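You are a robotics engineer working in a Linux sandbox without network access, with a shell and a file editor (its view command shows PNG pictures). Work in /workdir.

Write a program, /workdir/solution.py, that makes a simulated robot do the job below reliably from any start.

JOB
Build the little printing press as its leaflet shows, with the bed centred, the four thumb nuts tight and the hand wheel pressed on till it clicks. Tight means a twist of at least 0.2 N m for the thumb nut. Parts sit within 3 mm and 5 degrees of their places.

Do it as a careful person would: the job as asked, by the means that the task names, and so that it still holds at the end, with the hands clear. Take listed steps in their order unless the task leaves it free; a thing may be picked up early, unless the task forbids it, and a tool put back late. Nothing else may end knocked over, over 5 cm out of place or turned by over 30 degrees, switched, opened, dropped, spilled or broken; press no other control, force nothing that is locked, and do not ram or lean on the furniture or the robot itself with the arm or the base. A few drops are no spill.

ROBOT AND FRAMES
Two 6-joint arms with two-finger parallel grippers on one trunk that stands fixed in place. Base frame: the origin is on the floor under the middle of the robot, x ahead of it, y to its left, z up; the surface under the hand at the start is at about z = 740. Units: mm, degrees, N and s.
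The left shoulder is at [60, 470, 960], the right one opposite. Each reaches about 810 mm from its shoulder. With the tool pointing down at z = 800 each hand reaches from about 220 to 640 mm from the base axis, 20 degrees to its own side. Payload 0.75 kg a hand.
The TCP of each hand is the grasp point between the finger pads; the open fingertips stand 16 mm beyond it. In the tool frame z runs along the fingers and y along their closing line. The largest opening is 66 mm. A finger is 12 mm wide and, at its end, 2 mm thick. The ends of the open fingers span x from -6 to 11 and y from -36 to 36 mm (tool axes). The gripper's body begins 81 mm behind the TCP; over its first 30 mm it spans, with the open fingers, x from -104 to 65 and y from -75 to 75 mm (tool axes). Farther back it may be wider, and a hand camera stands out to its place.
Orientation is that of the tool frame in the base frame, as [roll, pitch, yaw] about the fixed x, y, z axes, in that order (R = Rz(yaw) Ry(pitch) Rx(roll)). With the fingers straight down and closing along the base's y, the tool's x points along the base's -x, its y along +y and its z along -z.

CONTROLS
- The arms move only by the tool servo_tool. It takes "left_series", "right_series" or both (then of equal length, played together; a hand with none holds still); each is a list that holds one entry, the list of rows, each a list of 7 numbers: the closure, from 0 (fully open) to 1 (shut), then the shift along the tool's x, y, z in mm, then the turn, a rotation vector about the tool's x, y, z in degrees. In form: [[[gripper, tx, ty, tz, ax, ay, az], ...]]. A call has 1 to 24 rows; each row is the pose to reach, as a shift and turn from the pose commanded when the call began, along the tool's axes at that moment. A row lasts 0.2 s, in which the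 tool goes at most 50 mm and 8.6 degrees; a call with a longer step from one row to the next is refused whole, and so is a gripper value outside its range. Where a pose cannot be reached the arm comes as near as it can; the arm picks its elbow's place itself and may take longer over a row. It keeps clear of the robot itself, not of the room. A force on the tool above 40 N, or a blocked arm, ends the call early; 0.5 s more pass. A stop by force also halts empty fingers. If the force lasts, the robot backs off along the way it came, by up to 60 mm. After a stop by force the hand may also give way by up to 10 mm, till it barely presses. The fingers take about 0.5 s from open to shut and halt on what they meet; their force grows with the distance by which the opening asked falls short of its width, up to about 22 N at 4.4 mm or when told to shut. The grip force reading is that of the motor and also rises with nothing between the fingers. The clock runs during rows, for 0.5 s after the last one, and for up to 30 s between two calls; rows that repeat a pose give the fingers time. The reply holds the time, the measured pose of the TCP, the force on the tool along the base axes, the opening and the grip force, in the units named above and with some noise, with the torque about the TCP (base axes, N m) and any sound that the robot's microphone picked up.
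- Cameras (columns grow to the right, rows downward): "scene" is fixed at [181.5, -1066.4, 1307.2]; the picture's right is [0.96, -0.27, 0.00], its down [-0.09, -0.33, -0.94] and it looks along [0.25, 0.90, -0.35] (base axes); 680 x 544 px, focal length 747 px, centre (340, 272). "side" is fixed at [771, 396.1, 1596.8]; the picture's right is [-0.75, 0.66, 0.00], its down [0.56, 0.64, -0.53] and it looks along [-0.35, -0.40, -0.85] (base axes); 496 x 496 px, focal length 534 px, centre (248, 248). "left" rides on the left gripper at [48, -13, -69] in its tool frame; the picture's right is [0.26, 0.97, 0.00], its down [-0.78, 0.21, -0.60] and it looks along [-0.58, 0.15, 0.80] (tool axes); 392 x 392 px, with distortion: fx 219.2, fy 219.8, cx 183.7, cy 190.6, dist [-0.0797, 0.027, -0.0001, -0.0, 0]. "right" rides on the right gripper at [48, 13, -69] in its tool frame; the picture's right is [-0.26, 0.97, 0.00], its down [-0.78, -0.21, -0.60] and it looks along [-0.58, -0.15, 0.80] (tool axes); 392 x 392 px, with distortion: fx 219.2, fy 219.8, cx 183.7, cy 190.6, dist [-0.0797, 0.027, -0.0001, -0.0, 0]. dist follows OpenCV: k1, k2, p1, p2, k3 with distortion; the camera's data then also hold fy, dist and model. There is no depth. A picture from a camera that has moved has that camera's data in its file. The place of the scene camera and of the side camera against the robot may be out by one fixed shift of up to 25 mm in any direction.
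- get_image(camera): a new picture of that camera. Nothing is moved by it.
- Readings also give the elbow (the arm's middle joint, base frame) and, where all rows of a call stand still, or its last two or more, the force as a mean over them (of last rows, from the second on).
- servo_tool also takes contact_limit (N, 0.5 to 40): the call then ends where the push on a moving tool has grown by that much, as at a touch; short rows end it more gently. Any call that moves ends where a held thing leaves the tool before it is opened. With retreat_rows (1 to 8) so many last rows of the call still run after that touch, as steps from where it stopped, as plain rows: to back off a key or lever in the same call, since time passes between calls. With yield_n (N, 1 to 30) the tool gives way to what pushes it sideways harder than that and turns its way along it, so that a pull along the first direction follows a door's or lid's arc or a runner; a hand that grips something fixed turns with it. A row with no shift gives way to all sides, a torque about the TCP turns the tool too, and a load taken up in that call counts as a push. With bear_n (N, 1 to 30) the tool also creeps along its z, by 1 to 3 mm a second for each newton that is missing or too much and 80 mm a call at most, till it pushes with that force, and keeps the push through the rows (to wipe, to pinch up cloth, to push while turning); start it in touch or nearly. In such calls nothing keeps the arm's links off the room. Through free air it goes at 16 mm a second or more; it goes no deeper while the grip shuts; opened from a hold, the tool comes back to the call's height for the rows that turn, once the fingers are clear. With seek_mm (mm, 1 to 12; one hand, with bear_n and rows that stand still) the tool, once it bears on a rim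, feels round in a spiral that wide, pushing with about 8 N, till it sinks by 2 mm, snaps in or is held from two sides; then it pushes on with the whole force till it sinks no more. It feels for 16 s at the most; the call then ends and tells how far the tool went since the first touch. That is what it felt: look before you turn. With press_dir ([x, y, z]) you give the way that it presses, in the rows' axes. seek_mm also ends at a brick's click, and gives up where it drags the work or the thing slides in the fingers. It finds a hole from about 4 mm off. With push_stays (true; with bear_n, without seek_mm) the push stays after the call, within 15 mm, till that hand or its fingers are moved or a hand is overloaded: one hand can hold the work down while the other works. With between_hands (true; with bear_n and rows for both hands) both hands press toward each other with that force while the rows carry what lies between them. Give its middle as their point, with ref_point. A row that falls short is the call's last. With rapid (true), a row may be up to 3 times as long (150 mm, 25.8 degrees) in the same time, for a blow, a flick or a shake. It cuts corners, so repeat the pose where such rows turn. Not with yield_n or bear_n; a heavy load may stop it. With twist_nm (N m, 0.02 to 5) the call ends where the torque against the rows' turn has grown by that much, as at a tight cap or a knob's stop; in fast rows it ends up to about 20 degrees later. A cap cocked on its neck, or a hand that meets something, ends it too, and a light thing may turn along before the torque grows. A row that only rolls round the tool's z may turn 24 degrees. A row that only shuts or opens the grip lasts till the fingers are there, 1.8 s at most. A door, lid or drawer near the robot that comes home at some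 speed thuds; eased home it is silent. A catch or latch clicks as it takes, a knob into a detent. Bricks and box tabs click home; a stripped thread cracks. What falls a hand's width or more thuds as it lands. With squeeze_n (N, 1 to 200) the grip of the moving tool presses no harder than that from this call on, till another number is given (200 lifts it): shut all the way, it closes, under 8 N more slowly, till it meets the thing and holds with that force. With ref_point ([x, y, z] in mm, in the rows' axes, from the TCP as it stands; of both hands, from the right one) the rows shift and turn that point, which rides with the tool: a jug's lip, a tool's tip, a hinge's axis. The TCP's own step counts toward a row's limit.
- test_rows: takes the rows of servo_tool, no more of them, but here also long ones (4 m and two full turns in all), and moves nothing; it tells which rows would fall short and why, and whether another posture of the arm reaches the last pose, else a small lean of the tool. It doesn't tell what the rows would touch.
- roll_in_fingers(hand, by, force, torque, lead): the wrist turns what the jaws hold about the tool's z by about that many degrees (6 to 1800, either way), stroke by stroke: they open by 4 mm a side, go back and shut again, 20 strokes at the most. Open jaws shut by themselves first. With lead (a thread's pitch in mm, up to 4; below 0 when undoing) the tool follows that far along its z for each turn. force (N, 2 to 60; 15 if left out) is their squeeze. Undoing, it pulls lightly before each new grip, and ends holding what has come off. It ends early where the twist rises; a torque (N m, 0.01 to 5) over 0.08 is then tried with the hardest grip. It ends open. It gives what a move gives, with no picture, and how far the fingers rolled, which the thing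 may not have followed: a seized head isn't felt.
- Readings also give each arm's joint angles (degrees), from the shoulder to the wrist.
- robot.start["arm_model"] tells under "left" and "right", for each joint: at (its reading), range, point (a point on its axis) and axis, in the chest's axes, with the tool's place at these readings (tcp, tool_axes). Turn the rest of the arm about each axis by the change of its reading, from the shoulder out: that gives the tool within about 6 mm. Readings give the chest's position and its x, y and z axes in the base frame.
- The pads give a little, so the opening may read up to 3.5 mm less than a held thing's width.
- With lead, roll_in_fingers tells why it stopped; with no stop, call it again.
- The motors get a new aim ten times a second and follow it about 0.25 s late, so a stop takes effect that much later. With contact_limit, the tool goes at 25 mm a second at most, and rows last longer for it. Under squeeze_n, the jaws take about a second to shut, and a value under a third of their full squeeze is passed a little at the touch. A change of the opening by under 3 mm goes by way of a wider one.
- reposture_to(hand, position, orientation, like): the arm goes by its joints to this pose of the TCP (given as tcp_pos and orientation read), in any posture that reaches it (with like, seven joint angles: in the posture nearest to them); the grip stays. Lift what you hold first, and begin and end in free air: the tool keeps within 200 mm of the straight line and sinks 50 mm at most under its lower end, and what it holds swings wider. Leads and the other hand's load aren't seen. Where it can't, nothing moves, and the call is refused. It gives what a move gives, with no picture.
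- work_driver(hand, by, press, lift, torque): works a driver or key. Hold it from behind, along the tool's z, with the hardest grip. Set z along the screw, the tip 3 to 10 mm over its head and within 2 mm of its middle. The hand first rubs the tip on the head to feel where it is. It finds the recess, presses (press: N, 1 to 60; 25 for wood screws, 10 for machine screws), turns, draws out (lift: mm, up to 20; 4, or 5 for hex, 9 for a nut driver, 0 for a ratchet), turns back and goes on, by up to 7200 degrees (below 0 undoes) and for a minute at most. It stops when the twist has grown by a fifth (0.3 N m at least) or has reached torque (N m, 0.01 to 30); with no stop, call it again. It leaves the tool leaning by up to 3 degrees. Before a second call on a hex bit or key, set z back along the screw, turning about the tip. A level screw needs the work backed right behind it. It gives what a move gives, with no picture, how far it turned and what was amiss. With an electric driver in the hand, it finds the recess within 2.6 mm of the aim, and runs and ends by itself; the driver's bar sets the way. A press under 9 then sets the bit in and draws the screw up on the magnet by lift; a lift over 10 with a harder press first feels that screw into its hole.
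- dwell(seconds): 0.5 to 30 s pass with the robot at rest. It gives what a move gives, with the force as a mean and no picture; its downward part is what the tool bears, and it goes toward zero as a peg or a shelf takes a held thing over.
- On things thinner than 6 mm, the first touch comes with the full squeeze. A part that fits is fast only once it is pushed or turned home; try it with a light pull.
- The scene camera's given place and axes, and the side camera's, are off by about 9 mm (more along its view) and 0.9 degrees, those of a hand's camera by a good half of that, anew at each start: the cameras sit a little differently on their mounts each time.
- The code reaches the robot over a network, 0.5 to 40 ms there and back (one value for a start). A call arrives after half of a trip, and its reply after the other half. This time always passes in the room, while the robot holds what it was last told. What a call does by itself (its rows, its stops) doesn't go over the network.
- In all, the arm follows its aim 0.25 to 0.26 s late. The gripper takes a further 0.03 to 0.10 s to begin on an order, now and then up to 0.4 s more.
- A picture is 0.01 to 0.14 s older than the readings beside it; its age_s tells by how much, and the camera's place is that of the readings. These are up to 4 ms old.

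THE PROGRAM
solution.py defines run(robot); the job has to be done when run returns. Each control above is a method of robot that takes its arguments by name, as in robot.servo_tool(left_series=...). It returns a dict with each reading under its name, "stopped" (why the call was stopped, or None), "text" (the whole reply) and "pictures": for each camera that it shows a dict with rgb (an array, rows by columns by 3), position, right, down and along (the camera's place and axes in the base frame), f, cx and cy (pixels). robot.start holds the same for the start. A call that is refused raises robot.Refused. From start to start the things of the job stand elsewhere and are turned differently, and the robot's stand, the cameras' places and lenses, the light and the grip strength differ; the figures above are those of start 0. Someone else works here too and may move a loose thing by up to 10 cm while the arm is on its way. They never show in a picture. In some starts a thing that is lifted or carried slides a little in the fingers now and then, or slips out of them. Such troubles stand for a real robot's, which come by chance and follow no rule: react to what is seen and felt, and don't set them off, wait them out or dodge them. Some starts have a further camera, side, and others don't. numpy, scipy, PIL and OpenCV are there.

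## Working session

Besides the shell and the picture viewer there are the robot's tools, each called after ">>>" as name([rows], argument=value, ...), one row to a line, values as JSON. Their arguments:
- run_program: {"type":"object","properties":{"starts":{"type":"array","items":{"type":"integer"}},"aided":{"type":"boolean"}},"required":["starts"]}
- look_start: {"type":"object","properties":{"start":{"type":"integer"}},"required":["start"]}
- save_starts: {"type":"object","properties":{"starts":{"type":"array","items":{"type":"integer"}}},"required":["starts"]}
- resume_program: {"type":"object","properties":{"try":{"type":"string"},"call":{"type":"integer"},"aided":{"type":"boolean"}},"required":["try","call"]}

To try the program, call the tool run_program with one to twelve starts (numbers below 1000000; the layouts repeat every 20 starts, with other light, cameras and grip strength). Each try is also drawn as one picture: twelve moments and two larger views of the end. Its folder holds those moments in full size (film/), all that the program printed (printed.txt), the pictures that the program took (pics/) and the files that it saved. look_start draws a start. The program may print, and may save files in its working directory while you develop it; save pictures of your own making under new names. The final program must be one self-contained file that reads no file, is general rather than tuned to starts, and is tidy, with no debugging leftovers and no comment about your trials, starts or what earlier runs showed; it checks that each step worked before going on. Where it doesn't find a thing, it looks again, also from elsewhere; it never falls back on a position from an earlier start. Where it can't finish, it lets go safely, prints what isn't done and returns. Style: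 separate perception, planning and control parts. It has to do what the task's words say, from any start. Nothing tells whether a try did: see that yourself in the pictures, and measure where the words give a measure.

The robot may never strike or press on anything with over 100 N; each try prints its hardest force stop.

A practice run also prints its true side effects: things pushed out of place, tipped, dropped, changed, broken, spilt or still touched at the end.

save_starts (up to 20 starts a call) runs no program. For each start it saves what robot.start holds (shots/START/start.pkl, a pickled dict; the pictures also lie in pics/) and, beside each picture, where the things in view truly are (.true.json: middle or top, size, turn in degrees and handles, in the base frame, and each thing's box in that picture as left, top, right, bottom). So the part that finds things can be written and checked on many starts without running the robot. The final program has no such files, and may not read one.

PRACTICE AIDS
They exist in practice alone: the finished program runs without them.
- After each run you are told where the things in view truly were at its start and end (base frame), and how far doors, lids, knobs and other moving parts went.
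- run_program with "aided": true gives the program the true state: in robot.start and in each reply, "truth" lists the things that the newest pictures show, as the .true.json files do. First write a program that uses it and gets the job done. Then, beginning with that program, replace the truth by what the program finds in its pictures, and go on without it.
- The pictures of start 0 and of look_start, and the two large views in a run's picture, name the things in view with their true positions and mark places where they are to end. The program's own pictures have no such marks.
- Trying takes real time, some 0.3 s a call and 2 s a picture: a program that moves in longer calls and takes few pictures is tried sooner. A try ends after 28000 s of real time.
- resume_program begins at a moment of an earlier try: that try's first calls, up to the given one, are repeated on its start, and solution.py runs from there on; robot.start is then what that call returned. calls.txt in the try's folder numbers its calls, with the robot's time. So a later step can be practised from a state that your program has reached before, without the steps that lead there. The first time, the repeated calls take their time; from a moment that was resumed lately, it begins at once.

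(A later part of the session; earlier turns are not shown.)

View /workdir/v/a.png

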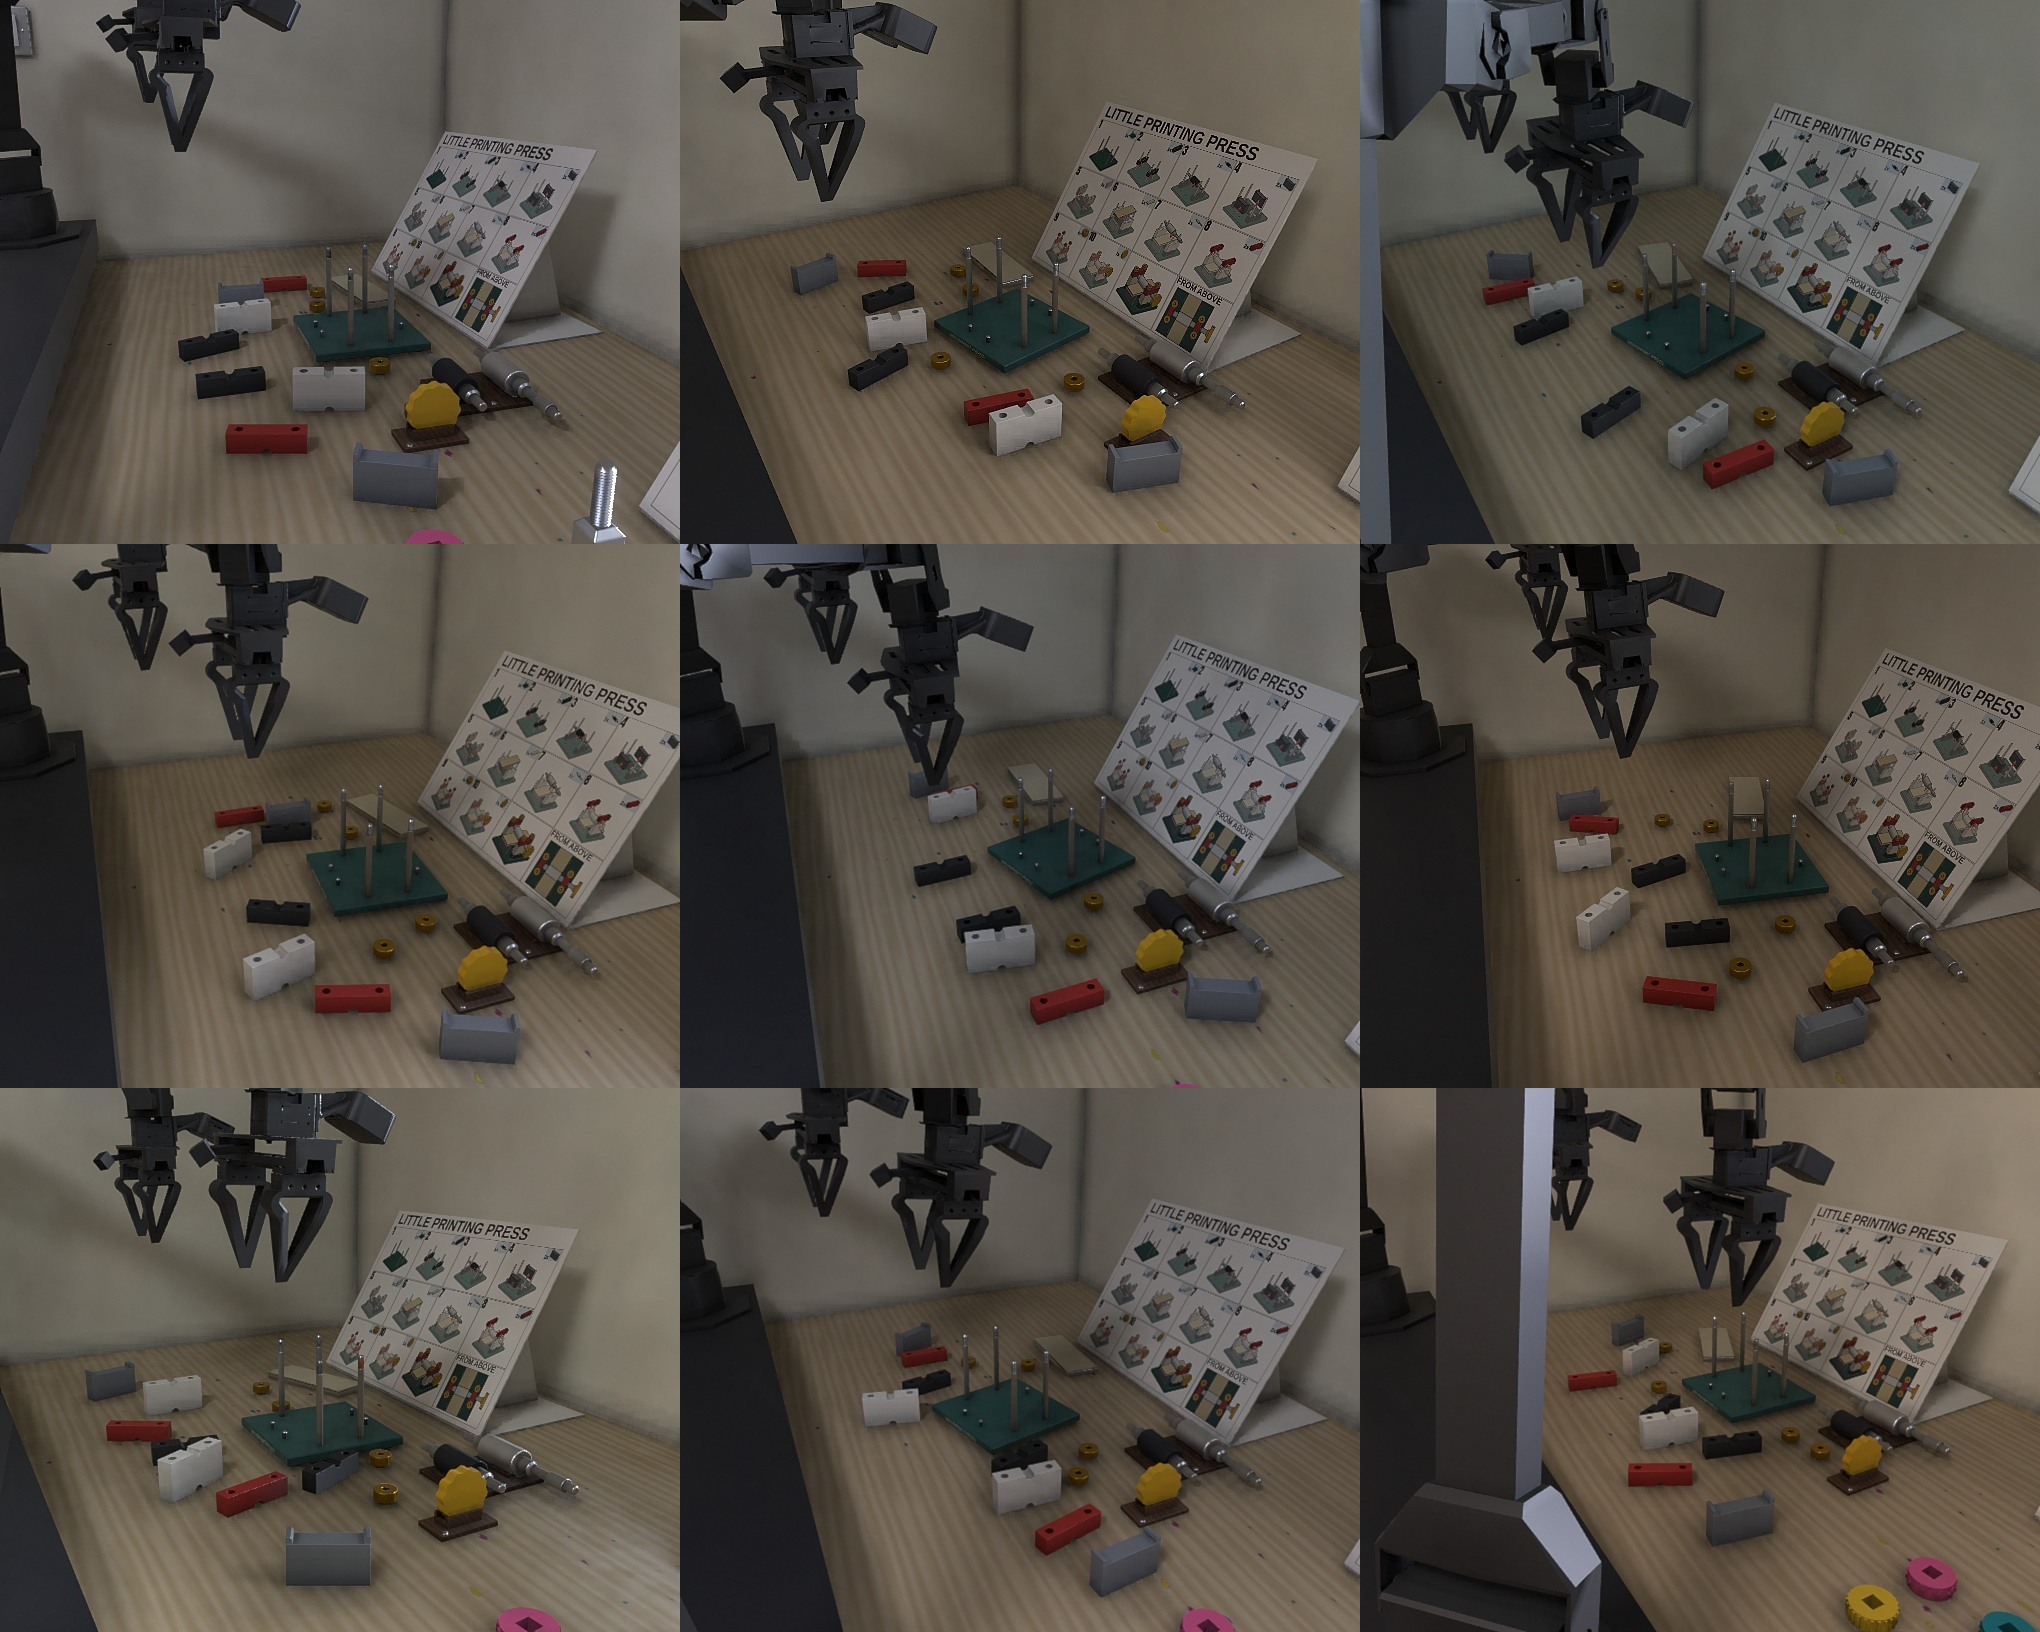

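```bash
cd /workdir; cat > tri.py <<'E'
import json,numpy as np
def cam(f):
    c=json.load(open(f)); return c
def ray(c,u,v):
    d=np.array(c['along'])+np.array(c['right'])*(u-c['cx'])/c['f']+np.array(c['down'])*(v-c['cy'])/c.get('fy',c['f'])
    return np.array(c['position']),d/np.linalg.norm(d)
def onz(c,u,v,z):
    o,d=ray(c,u,v); return o+d*(z-o[2])/d[2]
if __name__=='__main__':
    sc=cam('shots/0/pics/000_scene.json'); sd=cam('shots/0/pics/000_side.json')
    print(onz(sc,200+640/3,130+462/3,740),onz(sc,200+940/3,130+742/3,740))
    print(onz(sd,527/2.5,1141/2.5,740),onz(sd,170/2.5,680/2.5,740))
    o,d=ray(sc,200+865/3,130+70/3); p=onz(sc,200+640/3,130+462/3,740);print(o+d*(p[1]-o[1])/d[1])
    o,d=ray(sc,200+1253/3,130+230/3); p=onz(sc,200+940/3,130+742/3,740);print(o+d*(p[1]-o[1])/d[1])
    print('wheel',onz(sd,300/2.5,478/2.5,770),onz(sc,200+680/3,130+800/3,770))
    print('robot box',onz(sd,405/2.5,55/2.5,740),onz(sd,1240/2.5,720/2.5,740))
E
python3 tri.py
```

```text
[725.48126955 306.29937303 740.        ] [ 731.25293838 -122.70396799  740.        ]
[708.33828593 239.75445059 740.        ] [ 701.25521079 -182.19475769  740.        ]
[ 878.31671293  306.29937303 1008.92382849]
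[ 882.31818281 -122.70396799 1008.94654634]
wheel [ 532.22962485 -251.22865104  770.        ] [ 554.8549675  -191.64763674  770.        ]
robot box [ 133.29922066 -658.13527729  740.        ] [140.03510516 357.74657103 740.        ]
```

```bash
cd /workdir; cat > ex_lib.py <<'E'
import numpy as np, pickle, time
from scipy.spatial.transform import Rotation as Rot
def Rrpy(a): return Rot.from_euler('xyz',a,degrees=True).as_matrix()
def down(yaw=0,pitch=0,roll=0):
    # yaw about base z; pitch>0 tips the fingers forward
    return Rot.from_euler('z',yaw,degrees=True).as_matrix()@Rot.from_euler('y',-pitch,degrees=True).as_matrix()@Rot.from_euler('x',roll,degrees=True).as_matrix()@np.diag([-1.,1,-1])
class Arm:
    def __init__(s,robot,h):
        s.r=robot;s.h=h;s.last=robot.start
        s.p=np.array(robot.start[h+'_tcp_pos']);s.R=Rrpy(robot.start[h+'_orientation']);s.g=0
    def go(s,p,R=None,g=None,step=40,hold=0,**kw):
        R=s.R if R is None else R; g=s.g if g is None else g
        p=np.array(p,float)
        d=s.R.T@(p-s.p); w=Rot.from_matrix(s.R.T@R).as_rotvec(degrees=True)
        n=int(max(1,np.ceil(np.linalg.norm(d)/step),np.ceil(np.linalg.norm(w)/8)))
        rows=[[g,*(d*i/n),*(w*i/n)] for i in range(1,n+1)]
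        rows+= [rows[-1]]*hold
        r=s.r.servo_tool(**{s.h+'_series':[[list(map(float,x)) for x in rows]]},**kw)
        s.p,s.R,s.g,s.last=p,R,g,r
        e=np.array(r[s.h+'_tcp_pos'])-p; ew=Rot.from_matrix(Rrpy(r[s.h+'_orientation'])@R.T).as_rotvec(degrees=True)
        print(s.h,'cmd',p.round(1),'err',e.round(1),ew.round(1),'F',r[s.h+'_force'],'q',r[s.h+'_joint angles'],r['stopped'],list(r.get('pictures',{})))
        return r
E
cat ex_lib.py > solution.py; cat >> solution.py <<'E'
def run(robot):
    L=Arm(robot,'left');R=Arm(robot,'right')
    r=L.go([330,260,1050],down())
    print(r['text'])
    t=time.time()
    for p,pi in [([640,-100,1020],24),([670,-100,990],24),([640,-100,930],24),([610,-80,900],10),([640,0,930],24),([670,0,990],24)]:
        R.go(p,down(0,pi)); r=robot.get_image(camera='right')
    print(r['text'], r.keys())
    R.go([400,-200,1050],down())
    for p,pi in [([640,150,1020],24),([670,170,990],24),([640,170,930],24),([620,170,900],10),([640,70,930],24),([670,70,990],24)]:
        L.go(p,down(0,pi)); r=robot.get_image(camera='left')
    print(time.time()-t)
E
```

```text
(no output)
```

>>> run_program(starts=[0], aided=true)

```text
start 0: the program ran to its end; ended at 18 s after 26 calls; force stops 0; side effects: none; picture: runs/002_start0/film.png
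truly, at the start (base frame, mm): press base middle [568.0, 43.0, 801.0], turned -83.0 degrees; black saddle block middle [352.0, 134.0, 752.0], turned -99.0 degrees; white spacer block middle [348.0, 201.0, 762.0], turned -64.0 degrees; red clamp block middle [459.0, 213.0, 751.0], turned -86.0 degrees; bed rest middle [361.0, 318.0, 763.0], turned -7.0 degrees; black saddle block middle [398.0, -75.0, 752.0], turned -55.0 degrees; white spacer block middle [422.0, -150.0, 762.0], turned -91.0 degrees; red clamp block middle [464.0, -225.0, 751.0], turned -85.0 degrees; bed rest middle [527.0, -287.0, 763.0], turned -30.0 degrees; black roller middle [614.0, -150.0, 762.0], turned 180.0 degrees; silver roller middle [678.0, -171.0, 762.0], turned 180.0 degrees; press bed middle [628.0, 251.0, 746.0], turned -16.0 degrees; thumb nut middle [435.0, 73.0, 747.0], turned 68.0 degrees; thumb nut middle [533.0, 273.0, 747.0], turned 91.0 degrees; thumb nut middle [561.0, -79.0, 747.0], turned 84.0 degrees; thumb nut middle [556.0, -130.0, 747.0], turned 108.0 degrees
truly, at the end (base frame, mm): press base middle [568.0, 43.0, 801.0], turned -83.0 degrees; black saddle block middle [352.0, 134.0, 752.0], turned -99.0 degrees; white spacer block middle [348.0, 201.0, 762.0], turned -64.0 degrees; red clamp block middle [459.0, 213.0, 751.0], turned -86.0 degrees; bed rest middle [361.0, 318.0, 763.0], turned -7.0 degrees; black saddle block middle [398.0, -75.0, 752.0], turned -55.0 degrees; white spacer block middle [422.0, -150.0, 762.0], turned -91.0 degrees; red clamp block middle [464.0, -225.0, 751.0], turned -85.0 degrees; bed rest middle [527.0, -287.0, 763.0], turned -30.0 degrees; black roller middle [614.0, -150.0, 762.0], turned 180.0 degrees; silver roller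 middle [678.0, -171.0, 762.0], turned 180.0 degrees; press bed middle [628.0, 251.0, 746.0], turned -16.0 degrees; thumb nut middle [435.0, 73.0, 747.0], turned 68.0 degrees; thumb nut middle [533.0, 273.0, 747.0], turned 91.0 degrees; thumb nut middle [561.0, -79.0, 747.0], turned 84.0 degrees; thumb nut middle [556.0, -130.0, 747.0], turned 108.0 degrees
.0
left_joint angles: [37.9, -2.5, 0.0, 95.4, 0.1, 87.5, 37.8]
left_elbow: [96.7, 444.4, 1262.9]
right_tcp_pos: [326.4, -133.1, 1059.6]
right_orientation: [-179.4, -0.4, -179.8]
right_force: [-0.1, -0.1, -0.5]
right_moment: [0.13, -0.03, 0.03]
right_gripper_width: 66.1
right_gripper_force: 0.0
right_joint angles: [51.7, 14.6, 0.0, 70.8, 0.0, 95.4, 51.5]
right_elbow: [141.6, -365.2, 1235.4]
left joints allow a turn about the tool's z of: [210.0, -130.0]
chest position: [-0.0, 0.0, 960.2]
chest axes: [[1.0, 0.0, 0.0], [0.0, 1.0, 0.0], [0.0, 0.0, 1.0]]
right cmd [ 640. -100. 1020.] err [-124.5  -12.3   17.1] [ 0.3 10.   0.3] F [-8.0, -7.1, -1.7] q [41.2, 49.8, 0.0, 16.1, -9.1, 103.2, 38.0] None []
right cmd [ 670. -100.  990.] err [-132.7  -13.6   11.9] [ 0.   9.9 -0.2] F [-6.6, -6.0, 0.1] q [39.7, 53.6, 0.0, 15.8, -9.0, 99.6, 37.5] None []
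right cmd [ 640. -100.  930.] err [-139.2  -12.6    3.8] [-0.8 11.   0. ] F [17.6, 16.8, 0.0] q [42.3, 39.3, 0.0, 55.7, -9.5, 76.0, 43.6] None []
right cmd [610. -80. 900.] err [-144.1  -14.    23. ] [-0.4  9.6  0.2] F [-16.4, -13.9, -3.2] q [43.0, 44.6, 0.0, 47.0, -0.5, 88.3, 42.8] None []
right cmd [640.   0. 930.] err [-154.9  -46.8    5.6] [-0.2 15.8  0.2] F [-4.7, -5.5, 1.0] q [46.9, 60.8, 0.0, 13.9, -6.2, 99.7, 45.2] None []
right cmd [670.   0. 990.] err [-184.4  -46.8  -51.3] [-0.  15.5  0.2] F [-3.4, -3.4, 2.3] q [46.9, 60.9, 0.0, 13.2, -6.2, 100.0, 45.2] None []
taken dict_keys(['stopped', 'text', 'taken', 'truth', 'pictures'])
right cmd [ 400. -200. 1050.] err [-156.4  -47.4   14.5] [-0.  14.8  0.2] F [8.0, 6.7, 3.0] q [43.5, -6.8, 0.0, 98.2, 10.3, 99.4, 44.0] None []
left cmd [ 640.  150. 1020.] err [-54.6  16.    7.9] [-0.4  4.2 -0.2] F [-7.9, 5.3, -1.4] q [33.5, 52.0, 0.0, 14.8, -10.4, 96.2, 30.6] None []
left cmd [670. 170. 990.] err [-56.   19.7   3.3] [0.2 4.8 0.6] F [-3.4, 1.1, 1.6] q [30.0, 56.3, 0.0, 13.2, -9.7, 93.9, 28.3] None []
left cmd [640. 170. 930.] err [-60.2  17.1  -8.1] [ 0.5  6.2 -0. ] F [20.3, -12.3, -1.1] q [31.8, 41.0, 0.0, 55.8, -10.4, 68.6, 34.2] None []
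left cmd [620. 170. 900.] err [-62.5  18.7   8.8] [-0.1  4.1 -0.2] F [-19.7, 11.1, -2.9] q [30.5, 45.1, 0.0, 49.1, -2.9, 80.7, 30.6] None []
left cmd [640.  70. 930.] err [-66.3  29.6   3.9] [-0.5  6.  -0.5] F [-8.6, 6.1, -0.1] q [39.1, 61.0, 0.0, 15.5, -10.6, 89.0, 37.5] None []
left cmd [670.  70. 990.] err [-97.1  30.4 -59.9] [-0.2  6.5 -0.5] F [-6.1, 5.0, -1.0] q [39.1, 61.7, 0.0, 14.6, -10.7, 89.7, 37.4] None []
31.507160186767578
```

```bash
cd /workdir; ls runs/002_start0 runs/002_start0/pics; head -40 runs/002_start0/printed.txt; head -8 runs/002_start0/calls.txt; python3 -c "
import cv2,glob,numpy as np
fs=sorted(glob.glob('runs/002_start0/pics/*_left.png'))[1:]
print(fs)
ims=[cv2.resize(cv2.rotate(cv2.imread(f),cv2.ROTATE_180),None,fx=1.7,fy=1.7,interpolation=cv2.INTER_CUBIC) for f in fs[-6:]]
cv2.imwrite('v/a.png',np.vstack([np.hstack(ims[:3]),np.hstack(ims[3:])]))
"
```

```text
runs/002_start0:
calls.txt
film
film.png
pics
printed.txt
solution.py

runs/002_start0/pics:
000_left.json
000_left.png
000_right.json
000_right.png
000_scene.json
000_scene.png
000_side.json
000_side.png
003_right.json
003_right.png
005_right.json
005_right.png
007_right.json
007_right.png
010_right.json
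010_right.png
012_right.json
012_right.png
014_right.json
014_right.png
018_left.json
018_left.png
020_left.json
020_left.png
022_left.json
022_left.png
024_left.json
024_left.png
026_left.json
026_left.png
028_left.json
028_left.png
left cmd [ 330.  260. 1050.] err [ 1.7 -2.1 -2.7] [ 0.1  0.3 -0.1] F [8.7, -6.4, 4.6] q [37.9, -2.5, 0.0, 95.4, 0.1, 87.5, 37.8] None []
clock: 1.2
left_tcp_pos: [331.7, 257.9, 1047.3]
left_orientation: [179.9, -0.3, 179.9]
left_force: [8.7, -6.4, 4.6]
left_moment: [0.21, 0.27, 0.0]
left_gripper_width: 65.9
left_gripper_force: 0.0
left_joint angles: [37.9, -2.5, 0.0, 95.4, 0.1, 87.5, 37.8]
left_elbow: [96.7, 444.4, 1262.9]
right_tcp_pos: [326.4, -133.1, 1059.6]
right_orientation: [-179.4, -0.4, -179.8]
right_force: [-0.1, -0.1, -0.5]
right_moment: [0.13, -0.03, 0.03]
right_gripper_width: 66.1
right_gripper_force: 0.0
right_joint angles: [51.7, 14.6, 0.0, 70.8, 0.0, 95.4, 51.5]
right_elbow: [141.6, -365.2, 1235.4]
left joints allow a turn about the tool's z of: [210.0, -130.0]
chest position: [-0.0, 0.0, 960.2]
chest axes: [[1.0, 0.0, 0.0], [0.0, 1.0, 0.0], [0.0, 0.0, 1.0]]
right cmd [ 640. -100. 1020.] err [-124.5  -12.3   17.1] [ 0.3 10.   0.3] F [-8.0, -7.1, -1.7] q [41.2, 49.8, 0.0, 16.1, -9.1, 103.2, 38.0] None []
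right cmd [ 670. -100.  990.] err [-132.7  -13.6   11.9] [ 0.   9.9 -0.2] F [-6.6, -6.0, 0.1] q [39.7, 53.6, 0.0, 15.8, -9.0, 99.6, 37.5] None []
right cmd [ 640. -100.  930.] err [-139.2  -12.6    3.8] [-0.8 11.   0. ] F [17.6, 16.8, 0.0] q [42.3, 39.3, 0.0, 55.7, -9.5, 76.0, 43.6] None []
right cmd [610. -80. 900.] err [-144.1  -14.    23. ] [-0.4  9.6  0.2] F [-16.4, -13.9, -3.2] q [43.0, 44.6, 0.0, 47.0, -0.5, 88.3, 42.8] None []
right cmd [640.   0. 930.] err [-154.9  -46.8    5.6] [-0.2 15.8  0.2] F [-4.7, -5.5, 1.0] q [46.9, 60.8, 0.0, 13.9, -6.2, 99.7, 45.2] None []
right cmd [670.   0. 990.] err [-184.4  -46.8  -51.3] [-0.  15.5  0.2] F [-3.4, -3.4, 2.3] q [46.9, 60.9, 0.0, 13.2, -6.2, 100.0, 45.2] None []
taken dict_keys(['stopped', 'text', 'taken', 'truth', 'pictures'])
right cmd [ 400. -200. 1050.] err [-156.4  -47.4   14.5] [-0.  14.8  0.2] F [8.0, 6.7, 3.0] q [43.5, -6.8, 0.0, 98.2, 10.3, 99.4, 44.0] None []
left cmd [ 640.  150. 1020.] err [-54.6  16.    7.9] [-0.4  4.2 -0.2] F [-7.9, 5.3, -1.4] q [33.5, 52.0, 0.0, 14.8, -10.4, 96.2, 30.6] None []
left cmd [670. 170. 990.] err [-56.   19.7   3.3] [0.2 4.8 0.6] F [-3.4, 1.1, 1.6] q [30.0, 56.3, 0.0, 13.2, -9.7, 93.9, 28.3] None []
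left cmd [640. 170. 930.] err [-60.2  17.1  -8.1] [ 0.5  6.2 -0. ] F [20.3, -12.3, -1.1] q [31.8, 41.0, 0.0, 55.8, -10.4, 68.6, 34.2] None []
left cmd [620. 170. 900.] err [-62.5  18.7   8.8] [-0.1  4.1 -0.2] F [-19.7, 11.1, -2.9] q [30.5, 45.1, 0.0, 49.1, -2.9, 80.7, 30.6] None []
left cmd [640.  70. 930.] err [-66.3  29.6   3.9] [-0.5  6.  -0.5] F [-8.6, 6.1, -0.1] q [39.1, 61.0, 0.0, 15.5, -10.6, 89.0, 37.5] None []
left cmd [670.  70. 990.] err [-97.1  30.4 -59.9] [-0.2  6.5 -0.5] F [-6.1, 5.0, -1.0] q [39.1, 61.7, 0.0, 14.6, -10.7, 89.7, 37.4] None []
31.507160186767578
1 1.2 s servo_tool
2 2.7 s servo_tool
3 2.8 s get_image
4 3.7 s servo_tool
5 3.7 s get_image
6 4.8 s servo_tool
7 4.8 s get_image
8 5.8 s servo_tool
['runs/002_start0/pics/018_left.png', 'runs/002_start0/pics/020_left.png', 'runs/002_start0/pics/022_left.png', 'runs/002_start0/pics/024_left.png', 'runs/002_start0/pics/026_left.png', 'runs/002_start0/pics/028_left.png']
```

View /workdir/v/a.png

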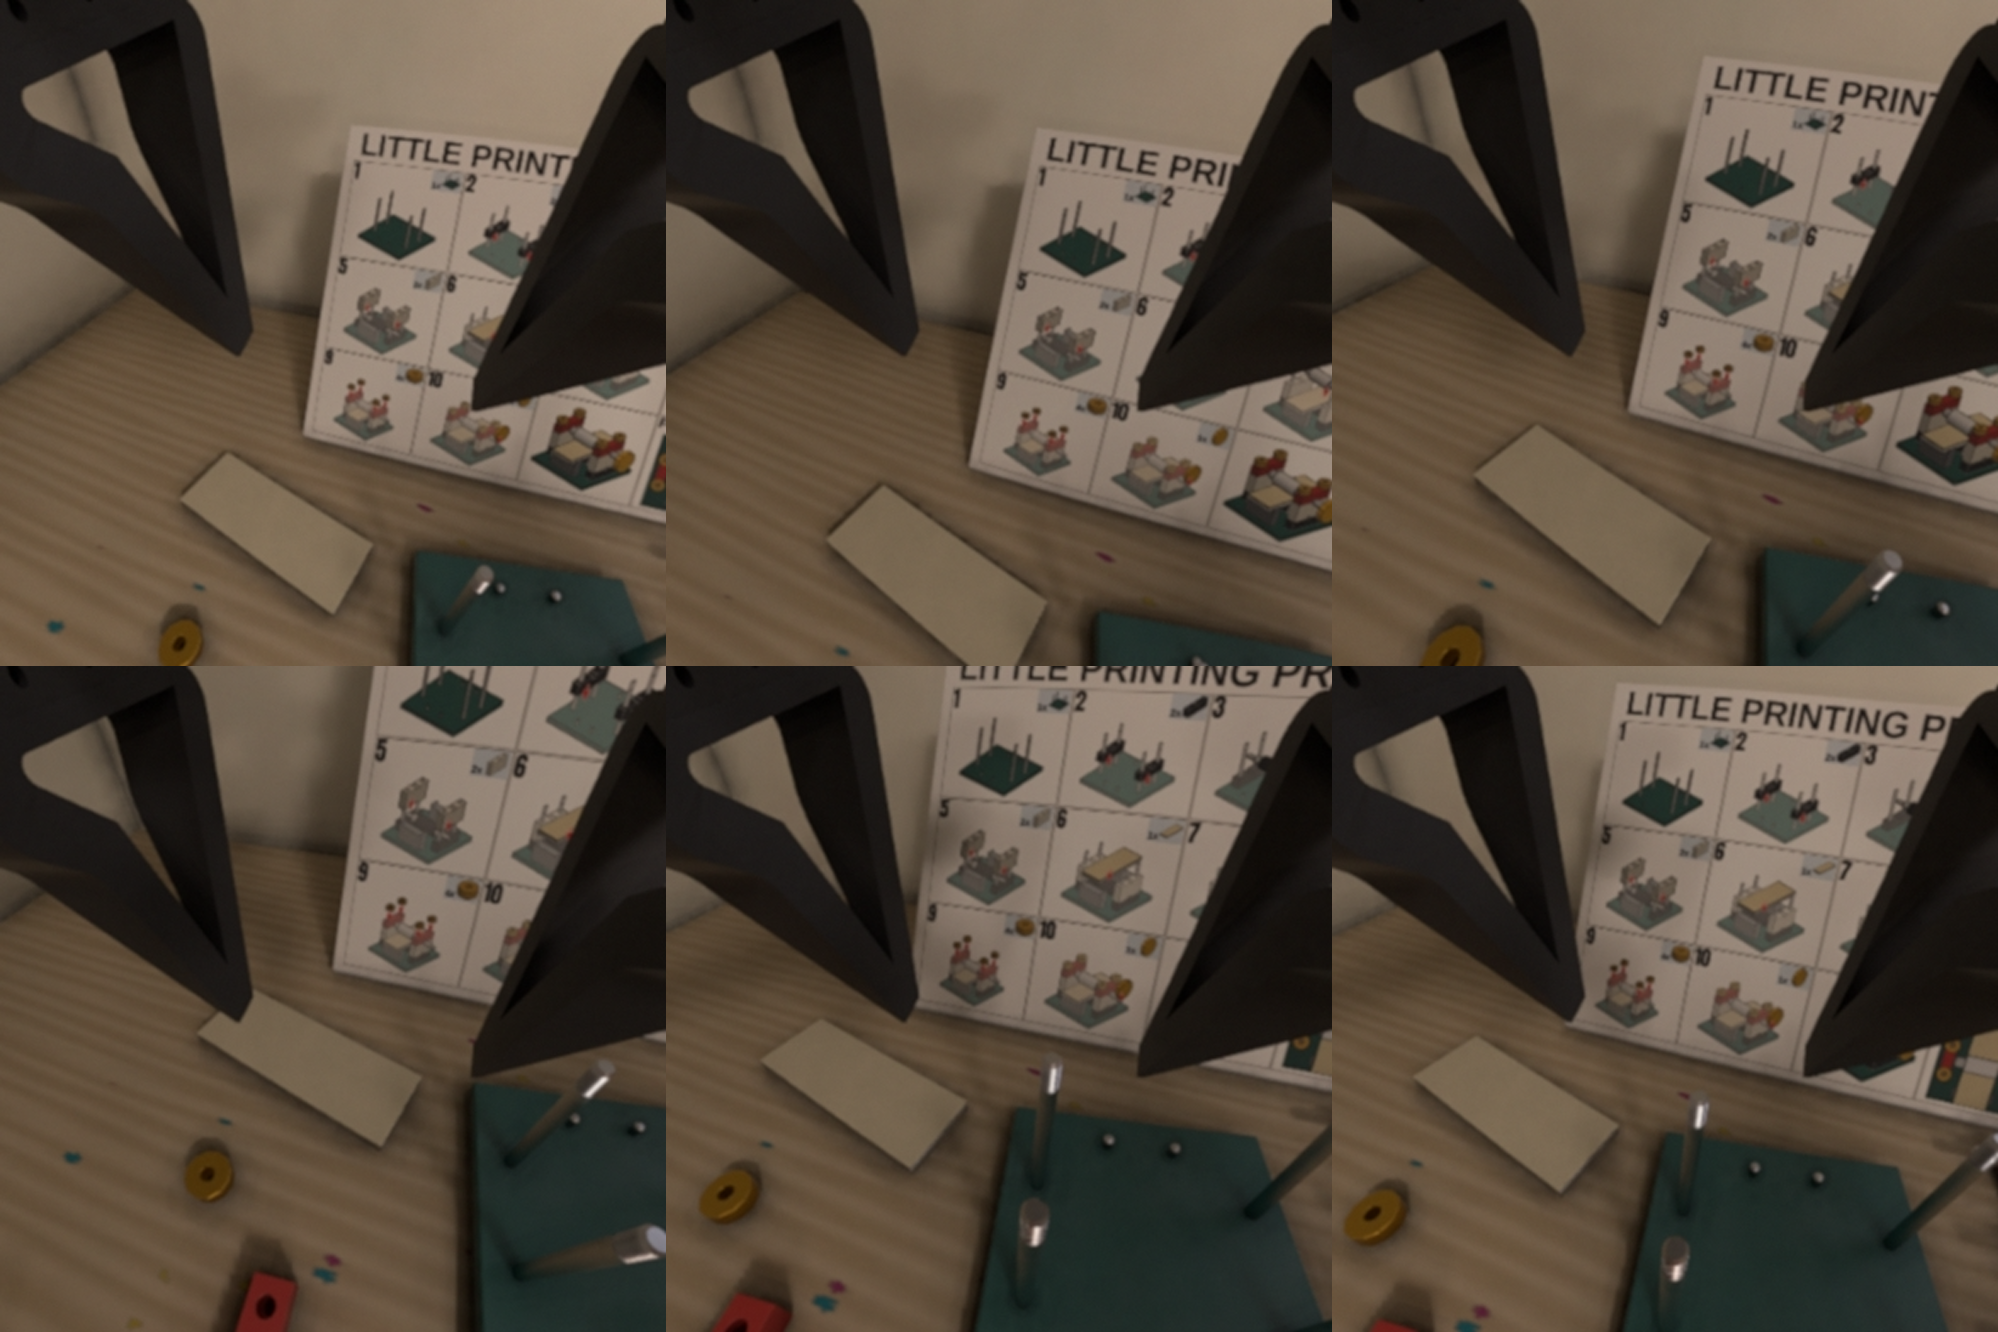

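```bash
cd /workdir; cat > leaf.py <<'E'
import cv2,numpy as np
im0=cv2.imread('shots/0/pics/000_scene.png')
src=np.float32([[200+865/3,130+70/3],[200+1253/3,130+230/3],[200+940/3,130+742/3],[200+640/3,130+462/3]])-0.33
W,H=1260,900
dst=np.float32([[0,0],[W,0],[W,H],[0,H]])
H0=cv2.getPerspectiveTransform(src,dst)
import json,sys
sys.path.insert(0,'.')
from tri import *
def proj(c,P):
    d=P-np.array(c['position']);z=d@np.array(c['along'])
    return np.stack([c['cx']+c['f']*(d@np.array(c['right']))/z,c['cy']+c['f']*(d@np.array(c['down']))/z],1)
P=np.array([[865,250,1000],[865,-170,1000],[715,-170,742],[715,250,742.]])
def prep(w):
    g=cv2.cvtColor(w,cv2.COLOR_BGR2GRAY).astype(np.float32); return g/ (cv2.GaussianBlur(g,(0,0),60)+1)
ref=cv2.warpPerspective(im0,H0,(W,H),flags=cv2.INTER_CUBIC)
outs=[]
sift=cv2.SIFT_create(contrastThreshold=0.01)
k0,d0=sift.detectAndCompute(cv2.resize(ref,None,fx=.4,fy=.4,interpolation=cv2.INTER_AREA),None)
for s in range(20):
    im=cv2.imread(f'shots/{s}/pics/000_scene.png'); c=cam(f'shots/{s}/pics/000_scene.json')
    H1=cv2.getPerspectiveTransform(np.float32(proj(c,P)),dst)
    w=cv2.warpPerspective(im,H1,(W,H),flags=cv2.INTER_CUBIC)
    k1,d1=sift.detectAndCompute(cv2.resize(w,None,fx=.4,fy=.4,interpolation=cv2.INTER_AREA),None)
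    m=[a for a,b in cv2.BFMatcher().knnMatch(d1,d0,k=2) if a.distance<.8*b.distance]
    Hh,inl=cv2.findHomography(np.float32([k1[a.queryIdx].pt for a in m])/.4,np.float32([k0[a.trainIdx].pt for a in m])/.4,cv2.RANSAC,6)
    H1=Hh@H1
    w=cv2.warpPerspective(im,H1,(W,H),flags=cv2.INTER_CUBIC)
    try:
        cc,Hw=cv2.findTransformECC(prep(ref),prep(w),np.eye(3,dtype=np.float32),cv2.MOTION_HOMOGRAPHY,(3,40,1e-5),None,5)
    except Exception as e: print(s,'fail'); continue
    H1=np.linalg.inv(Hw)@H1
    w=cv2.warpPerspective(im,H1,(W,H),flags=cv2.INTER_CUBIC).astype(np.float32)
    w*=200/np.percentile(w.reshape(-1,3),70,axis=0)
    print(s,inl.sum(),round(cc,3))
    if cc>.75: outs.append(w)
    cv2.imwrite(f'v/leaf{s}.png',w)
a=np.median(outs,0).astype(np.float32); a=a+1.2*(a-cv2.GaussianBlur(a,(0,0),4))
cv2.imwrite('v/a.png',cv2.resize(a,None,fx=1.3,fy=1.3))
E
python3 leaf.py
```

```text
0 1442 1.0
1 254 0.967
2 192 0.923
3 399 0.97
4 442 0.908
5 377 0.98
6 273 0.838
7 319 0.965
8 472 0.983
9 457 0.973
10 241 0.425
11 239 0.952
12 291 0.896
13 542 0.983
14 208 0.956
15 351 0.917
16 176 0.955
17 405 0.981
18 180 0.704
19 483 0.972[ WARN:0@2.028] global loadsave.cpp:1063 imwrite_ Unsupported depth image for selected encoder is fallbacked to CV_8U.
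```

View /workdir/v/a.png

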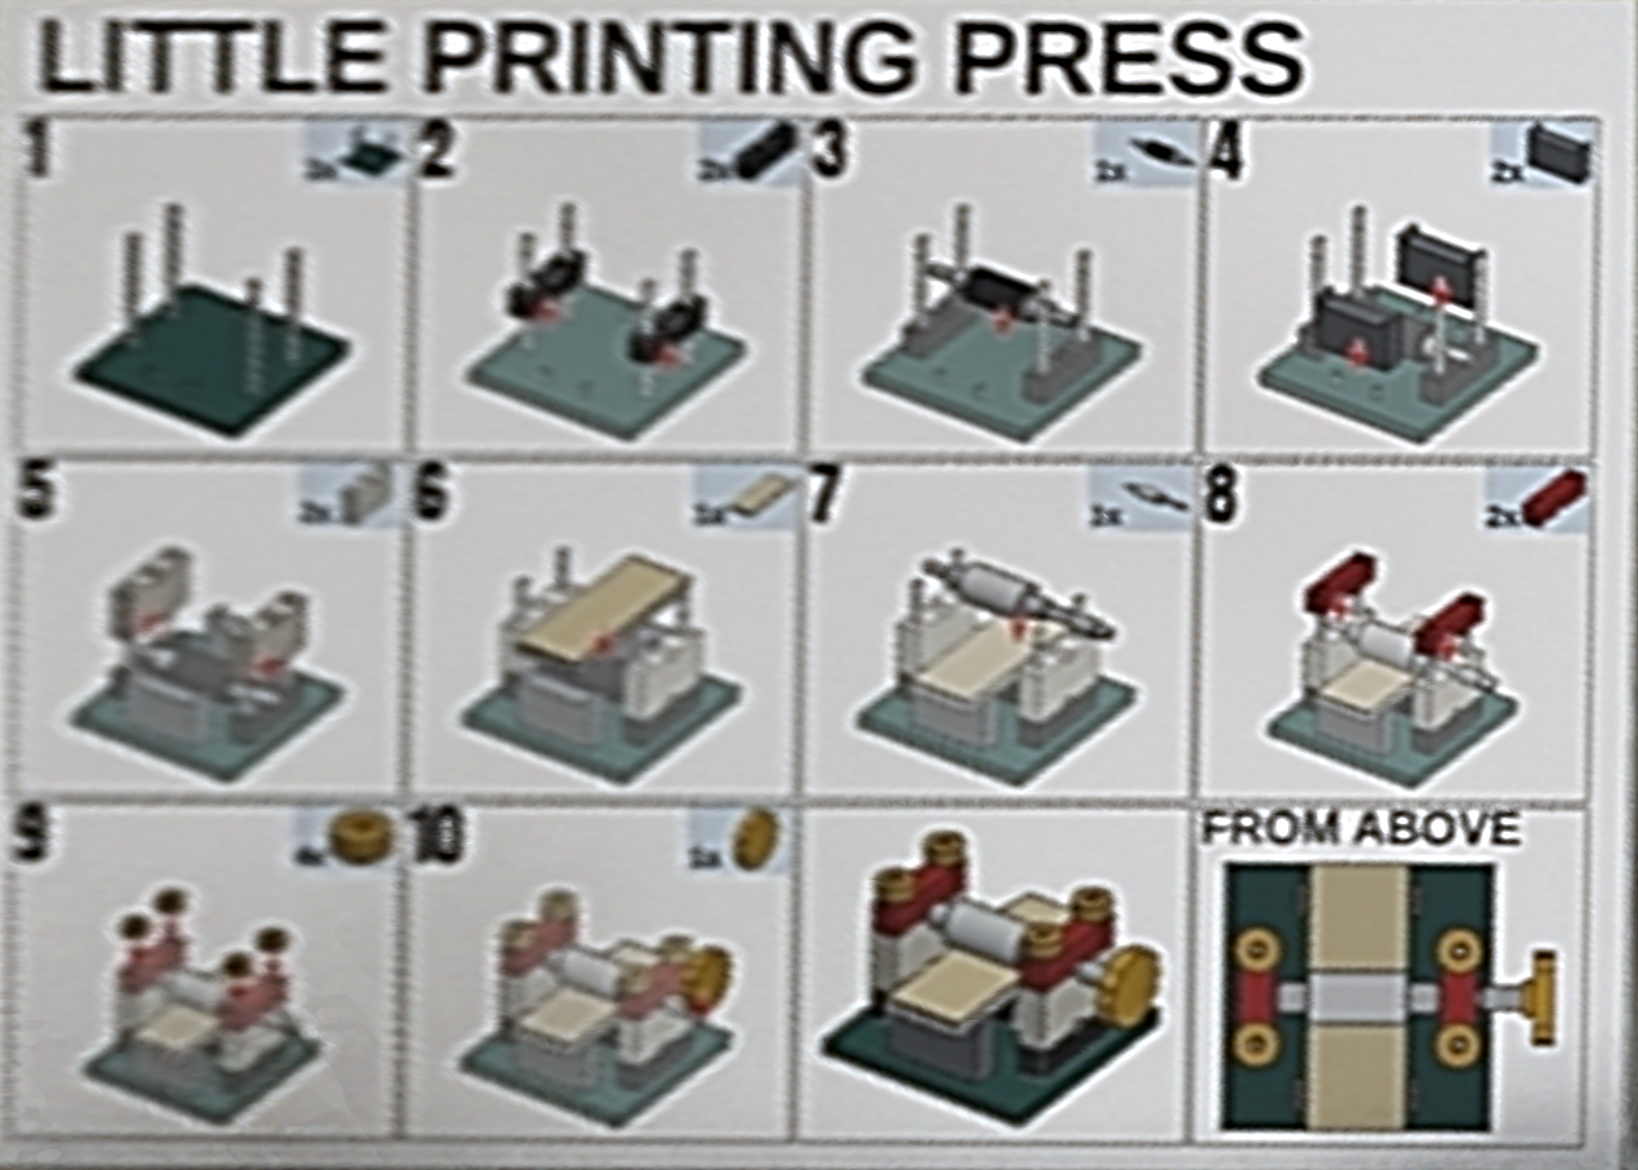

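```bash
cd /workdir; cp v/a.png v/leaflet.png; rm v/leaf[0-9]*.png
cat > boxcal.py <<'E'
import json,numpy as np,cv2,itertools
from scipy.optimize import least_squares
from scipy.spatial.transform import Rotation as Rot
def camR(c):
    M=np.stack([c['right'],c['down'],c['along']],1).astype(float); u,s,vt=np.linalg.svd(M); return u@vt
def proj(c,R,p,P):
    X=(P-p)@R; x=X[:,0]/X[:,2]; y=X[:,1]/X[:,2]
    if 'dist' in c:
        k=c['dist']; r2=x*x+y*y; f=1+k[0]*r2+k[1]*r2*r2+k[4]*r2**3
        x,y=x*f+2*k[2]*x*y+k[3]*(r2+2*x*x),y*f+k[2]*(r2+2*y*y)+2*k[3]*x*y
    return np.stack([c['cx']+c['f']*x,c['cy']+c.get('fy',c['f'])*y],1)
def corners(t):
    s=np.array(t['size'])/2
    C=np.array(list(itertools.product([-1,1],repeat=3)))*s
    return C@Rot.from_euler('z',t['yaw'],degrees=True).as_matrix().T+t['centre']
def fit(c,things,size=392,verbose=False):
    R0=camR(c);p0=np.array(c['position'],float)
    th=[t for t in things if t['tilt']==0 and 'nut' not in t['name'] and t.get('box')]
    def res(x):
        R=Rot.from_rotvec(x[3:],degrees=True).as_matrix()@R0;o=[]
        for t in th:
            uv=proj(c,R,p0+x[:3],corners(t)); b=np.r_[uv.min(0),uv.max(0)]
            o+=[b[i]-t['box'][i] for i in range(4) if 1<t['box'][i]<size-2]
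        return np.array(o)
    r=least_squares(res,np.zeros(6),loss='soft_l1')
    if verbose: print(r.fun.round(1))
    return r.x,np.sqrt(np.mean(r.fun**2)),len(r.fun)
if __name__=='__main__':
  for s in range(8):
    for n in ['left','right','scene','side']:
        c=json.load(open(f'shots/{s}/pics/000_{n}.json'));t=json.load(open(f'shots/{s}/pics/000_{n}.true.json'))['things']
        x,e,k=fit(c,t,392 if n in('left','right') else 496 if n=='side' else 544,s==0)
        print(s,n,x.round(1),round(e,2),k,c['f'],c['cx'],c['cy'],c['position'] if n in('scene','side') else c['dist'])
E
python3 boxcal.py
```

```text
[-34.4  -1.4   0.9  14.4   0.2   0.2  -0.   -0.4   0.2   0.   -0.5   0.2
  -0.1  -0.2   0.1  -0.7  -0.3  -0.   -0.8   0.6   2.    1.1  -0.3  -3.4
   2.9   0.4  -1.3   0.8  -0.2]
0 left [-13.5   7.9   4.9   0.5   1.    1.2] 7.01 29 219.2 183.7 190.6 [-0.0797, 0.027, -0.0001, -0.0, 0]
[-31.   -1.4  40.3  97.   -0.3   0.9  -3.5 -11.8   0.7  -0.4   0.1   0.5
   0.9  -0.2   0.4   0.3   0.3   0.5  -0.6   0.1  -0.6   0.3  -0.4   0.1
  -0.7]
0 right [-11.    7.2  -5.4   0.8  -2.5  -2.4] 22.04 25 219.2 183.7 190.6 [-0.0797, 0.027, -0.0001, -0.0, 0]
[-0.7 -6.1  3.3  2.   0.5  0.  -0.1 -0.1 -0.3  0.3 -0.1  0.9  0.3 -0.1
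 -0.1 -0.5  0.5 -0.1  0.2 -0.3  0.3 -0.8  0.4  0.1  0.3  0.5 -0.3  0.3
 -0.4 -0.8  0.2 -0.1 -0.3 -0.4 -0.1  0.3 -0.9  0.1 -0.7  1.1]
0 scene [ -3.5  -8.1 -12.9  -0.1  -0.6  -0.5] 1.22 40 747.3 340.0 272.0 [181.5, -1066.4, 1307.2]
[-12.1 -21.8   2.    2.3   0.1  -0.3   0.3   0.6  -0.2  -0.5  -1.    0.1
   0.1   0.   -0.1   0.7  -1.   -0.6  -1.4   0.6   0.2  -0.6  -0.3  -0.
   0.2  -0.1   0.4  -0.1  -0.2  -0.7   0.6   0.2   0.5   0.2   0.1   0.9
   0.6  -0.2   0.5   0. ]
0 side [-3.6  8.1 13.6  0.7 -1.3  0.2] 4.0 40 534.0 248.0 248.0 [771.0, 396.1, 1596.8]
1 left [-4.1 -1.2  1.7 -1.1  0.4  3.8] 9.53 31 219.2 183.7 190.6 [-0.0797, 0.027, -0.0001, -0.0, 0]
1 right [-58.3  -3.3 -16.1   2.1  -7.7  -0.3] 11.37 26 219.2 183.7 190.6 [-0.0797, 0.027, -0.0001, -0.0, 0]
1 scene [ -7.   -2.8 -13.1  -0.1   0.2   0.1] 1.78 40 661.5 340.0 272.0 [306.3, -789.4, 1102.9]
1 side [-24.7 -11.   12.4  -0.7  -0.7  -0.1] 1.13 40 681.4 248.0 248.0 [40.4, -1239.1, 1814.5]
2 left [-11.9  21.8   0.1  -1.1   0.9  -1.4] 9.39 30 219.2 183.7 190.6 [-0.0797, 0.027, -0.0001, -0.0, 0]
2 right [-15.9   0.  -28.3   1.7  -3.1  -0.2] 12.96 27 219.2 183.7 190.6 [-0.0797, 0.027, -0.0001, -0.0, 0]
2 scene [ -8.4 -11.  -12.6  -0.5  -0.2   0.1] 1.99 40 670.7 340.0 272.0 [122.9, -647.9, 1246.4]
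2 side [-19.1  12.1   3.9  -1.1  -0.6  -0.5] 4.1 40 681.4 248.0 248.0 [124.9, -553.8, 1904.3]
3 left [-1.8  1.6  4.4 -0.   0.9  1.8] 6.22 31 219.2 183.7 190.6 [-0.0797, 0.027, -0.0001, -0.0, 0]
3 right [-80.7  -3.4 -40.2   1.3 -14.3   2.8] 9.31 19 219.2 183.7 190.6 [-0.0797, 0.027, -0.0001, -0.0, 0]
3 scene [-16.4  -1.3  -8.2  -0.1  -0.7  -0.1] 2.26 40 696.6 340.0 272.0 [104.6, -680.8, 1283.6]
3 side [-27.4   7.   -5.5  -0.7  -1.1  -0.4] 8.62 40 632.8 248.0 248.0 [-61.4, -562.1, 1877.6]
4 left [-17.4  -6.5  -2.3  -2.2  -3.    0.7] 5.18 37 219.2 183.7 190.6 [-0.0797, 0.027, -0.0001, -0.0, 0]
4 right [-46.  -14.9 -18.6   0.2  -7.8  -2.2] 10.29 22 219.2 183.7 190.6 [-0.0797, 0.027, -0.0001, -0.0, 0]
4 scene [  1.   25.4 -14.1  -0.6  -0.6  -0.9] 1.94 40 670.3 340.0 272.0 [193.1, -746.4, 1242.7]
4 side [10.2 11.9 -8.3 -1.  -0.4 -0.2] 1.6 40 681.4 248.0 248.0 [715.1, -1005.7, 1518.0]
5 left [ -5.8 -12.5  11.2   0.8  -0.3   4.5] 8.42 34 219.2 183.7 190.6 [-0.0797, 0.027, -0.0001, -0.0, 0]
5 right [-37.8 -14.4 -22.2   2.3  -8.4  -0.6] 11.37 24 219.2 183.7 190.6 [-0.0797, 0.027, -0.0001, -0.0, 0]
5 scene [-22.6 -22.9  -0.8  -0.6   1.2  -0.2] 2.57 39 661.0 340.0 272.0 [223.8, -716.8, 1262.8]
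5 side [-5.1 -4.4  3.2 -0.3  0.6 -0. ] 1.9 40 487.4 248.0 248.0 [750.1, -479.0, 1559.3]
6 left [-6.6 -2.6 -9.   1.  -2.7  0.5] 6.14 30 219.2 183.7 190.6 [-0.0797, 0.027, -0.0001, -0.0, 0]
6 right [-27.4  -0.3  -6.7  -1.9  -6.5   5.7] 7.59 26 219.2 183.7 190.6 [-0.0797, 0.027, -0.0001, -0.0, 0]
6 scene [  2.1   4.1 -13.    0.   -0.2  -0.9] 1.65 40 663.1 340.0 272.0 [210.9, -735.0, 1273.4]
6 side [25.3  1.5  4.1 -1.1  0.1 -0.1] 2.69 40 509.1 248.0 248.0 [788.1, -503.7, 1503.1]
7 left [-13.7   6.4  -1.1   1.2  -3.   -1.4] 13.38 30 219.2 183.7 190.6 [-0.0797, 0.027, -0.0001, -0.0, 0]
7 right [ 1.5 -4.1 -1.4  3.2  0.5  3.6] 11.94 23 219.2 183.7 190.6 [-0.0797, 0.027, -0.0001, -0.0, 0]
7 scene [ 1.2 -7.4 -0.4 -0.3 -0.4 -0.1] 1.32 40 747.3 340.0 272.0 [107.2, -760.2, 1098.4]
7 side [-10.4   6.2  19.8  -1.1  -0.2  -0.3] 9.97 36 666.0 248.0 248.0 [-33.9, -678.6, 1835.3]
```

```bash
cd /workdir; python3 -c "
import cv2,numpy as np
ims=[cv2.rotate(cv2.imread(f'/workdir/shots/{s}/pics/000_{n}.png'),cv2.ROTATE_180) for s in range(1,11) for n in ('left','right')]
cv2.imwrite('/workdir/v/a.png',np.vstack([np.hstack(ims[r*4:r*4+4]) for r in range(4)]))
"; python3 -c "import numba" ; python3 -c "import matplotlib; print('mpl')"; which gcc g++
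```

```text
Traceback (most recent call last):
  File "<string>", line 1, in <module>
    import numba
ModuleNotFoundError: No module named 'numba'
Traceback (most recent call last):
  File "<string>", line 1, in <module>
    import matplotlib; print('mpl')
    ^^^^^^^^^^^^^^^^^
ModuleNotFoundError: No module named 'matplotlib'
which: no gcc in (/usr/local/sbin:/usr/local/bin:/usr/sbin:/usr/bin:/sbin:/bin)
which: no g++ in (/usr/local/sbin:/usr/local/bin:/usr/sbin:/usr/bin:/sbin:/bin)
```

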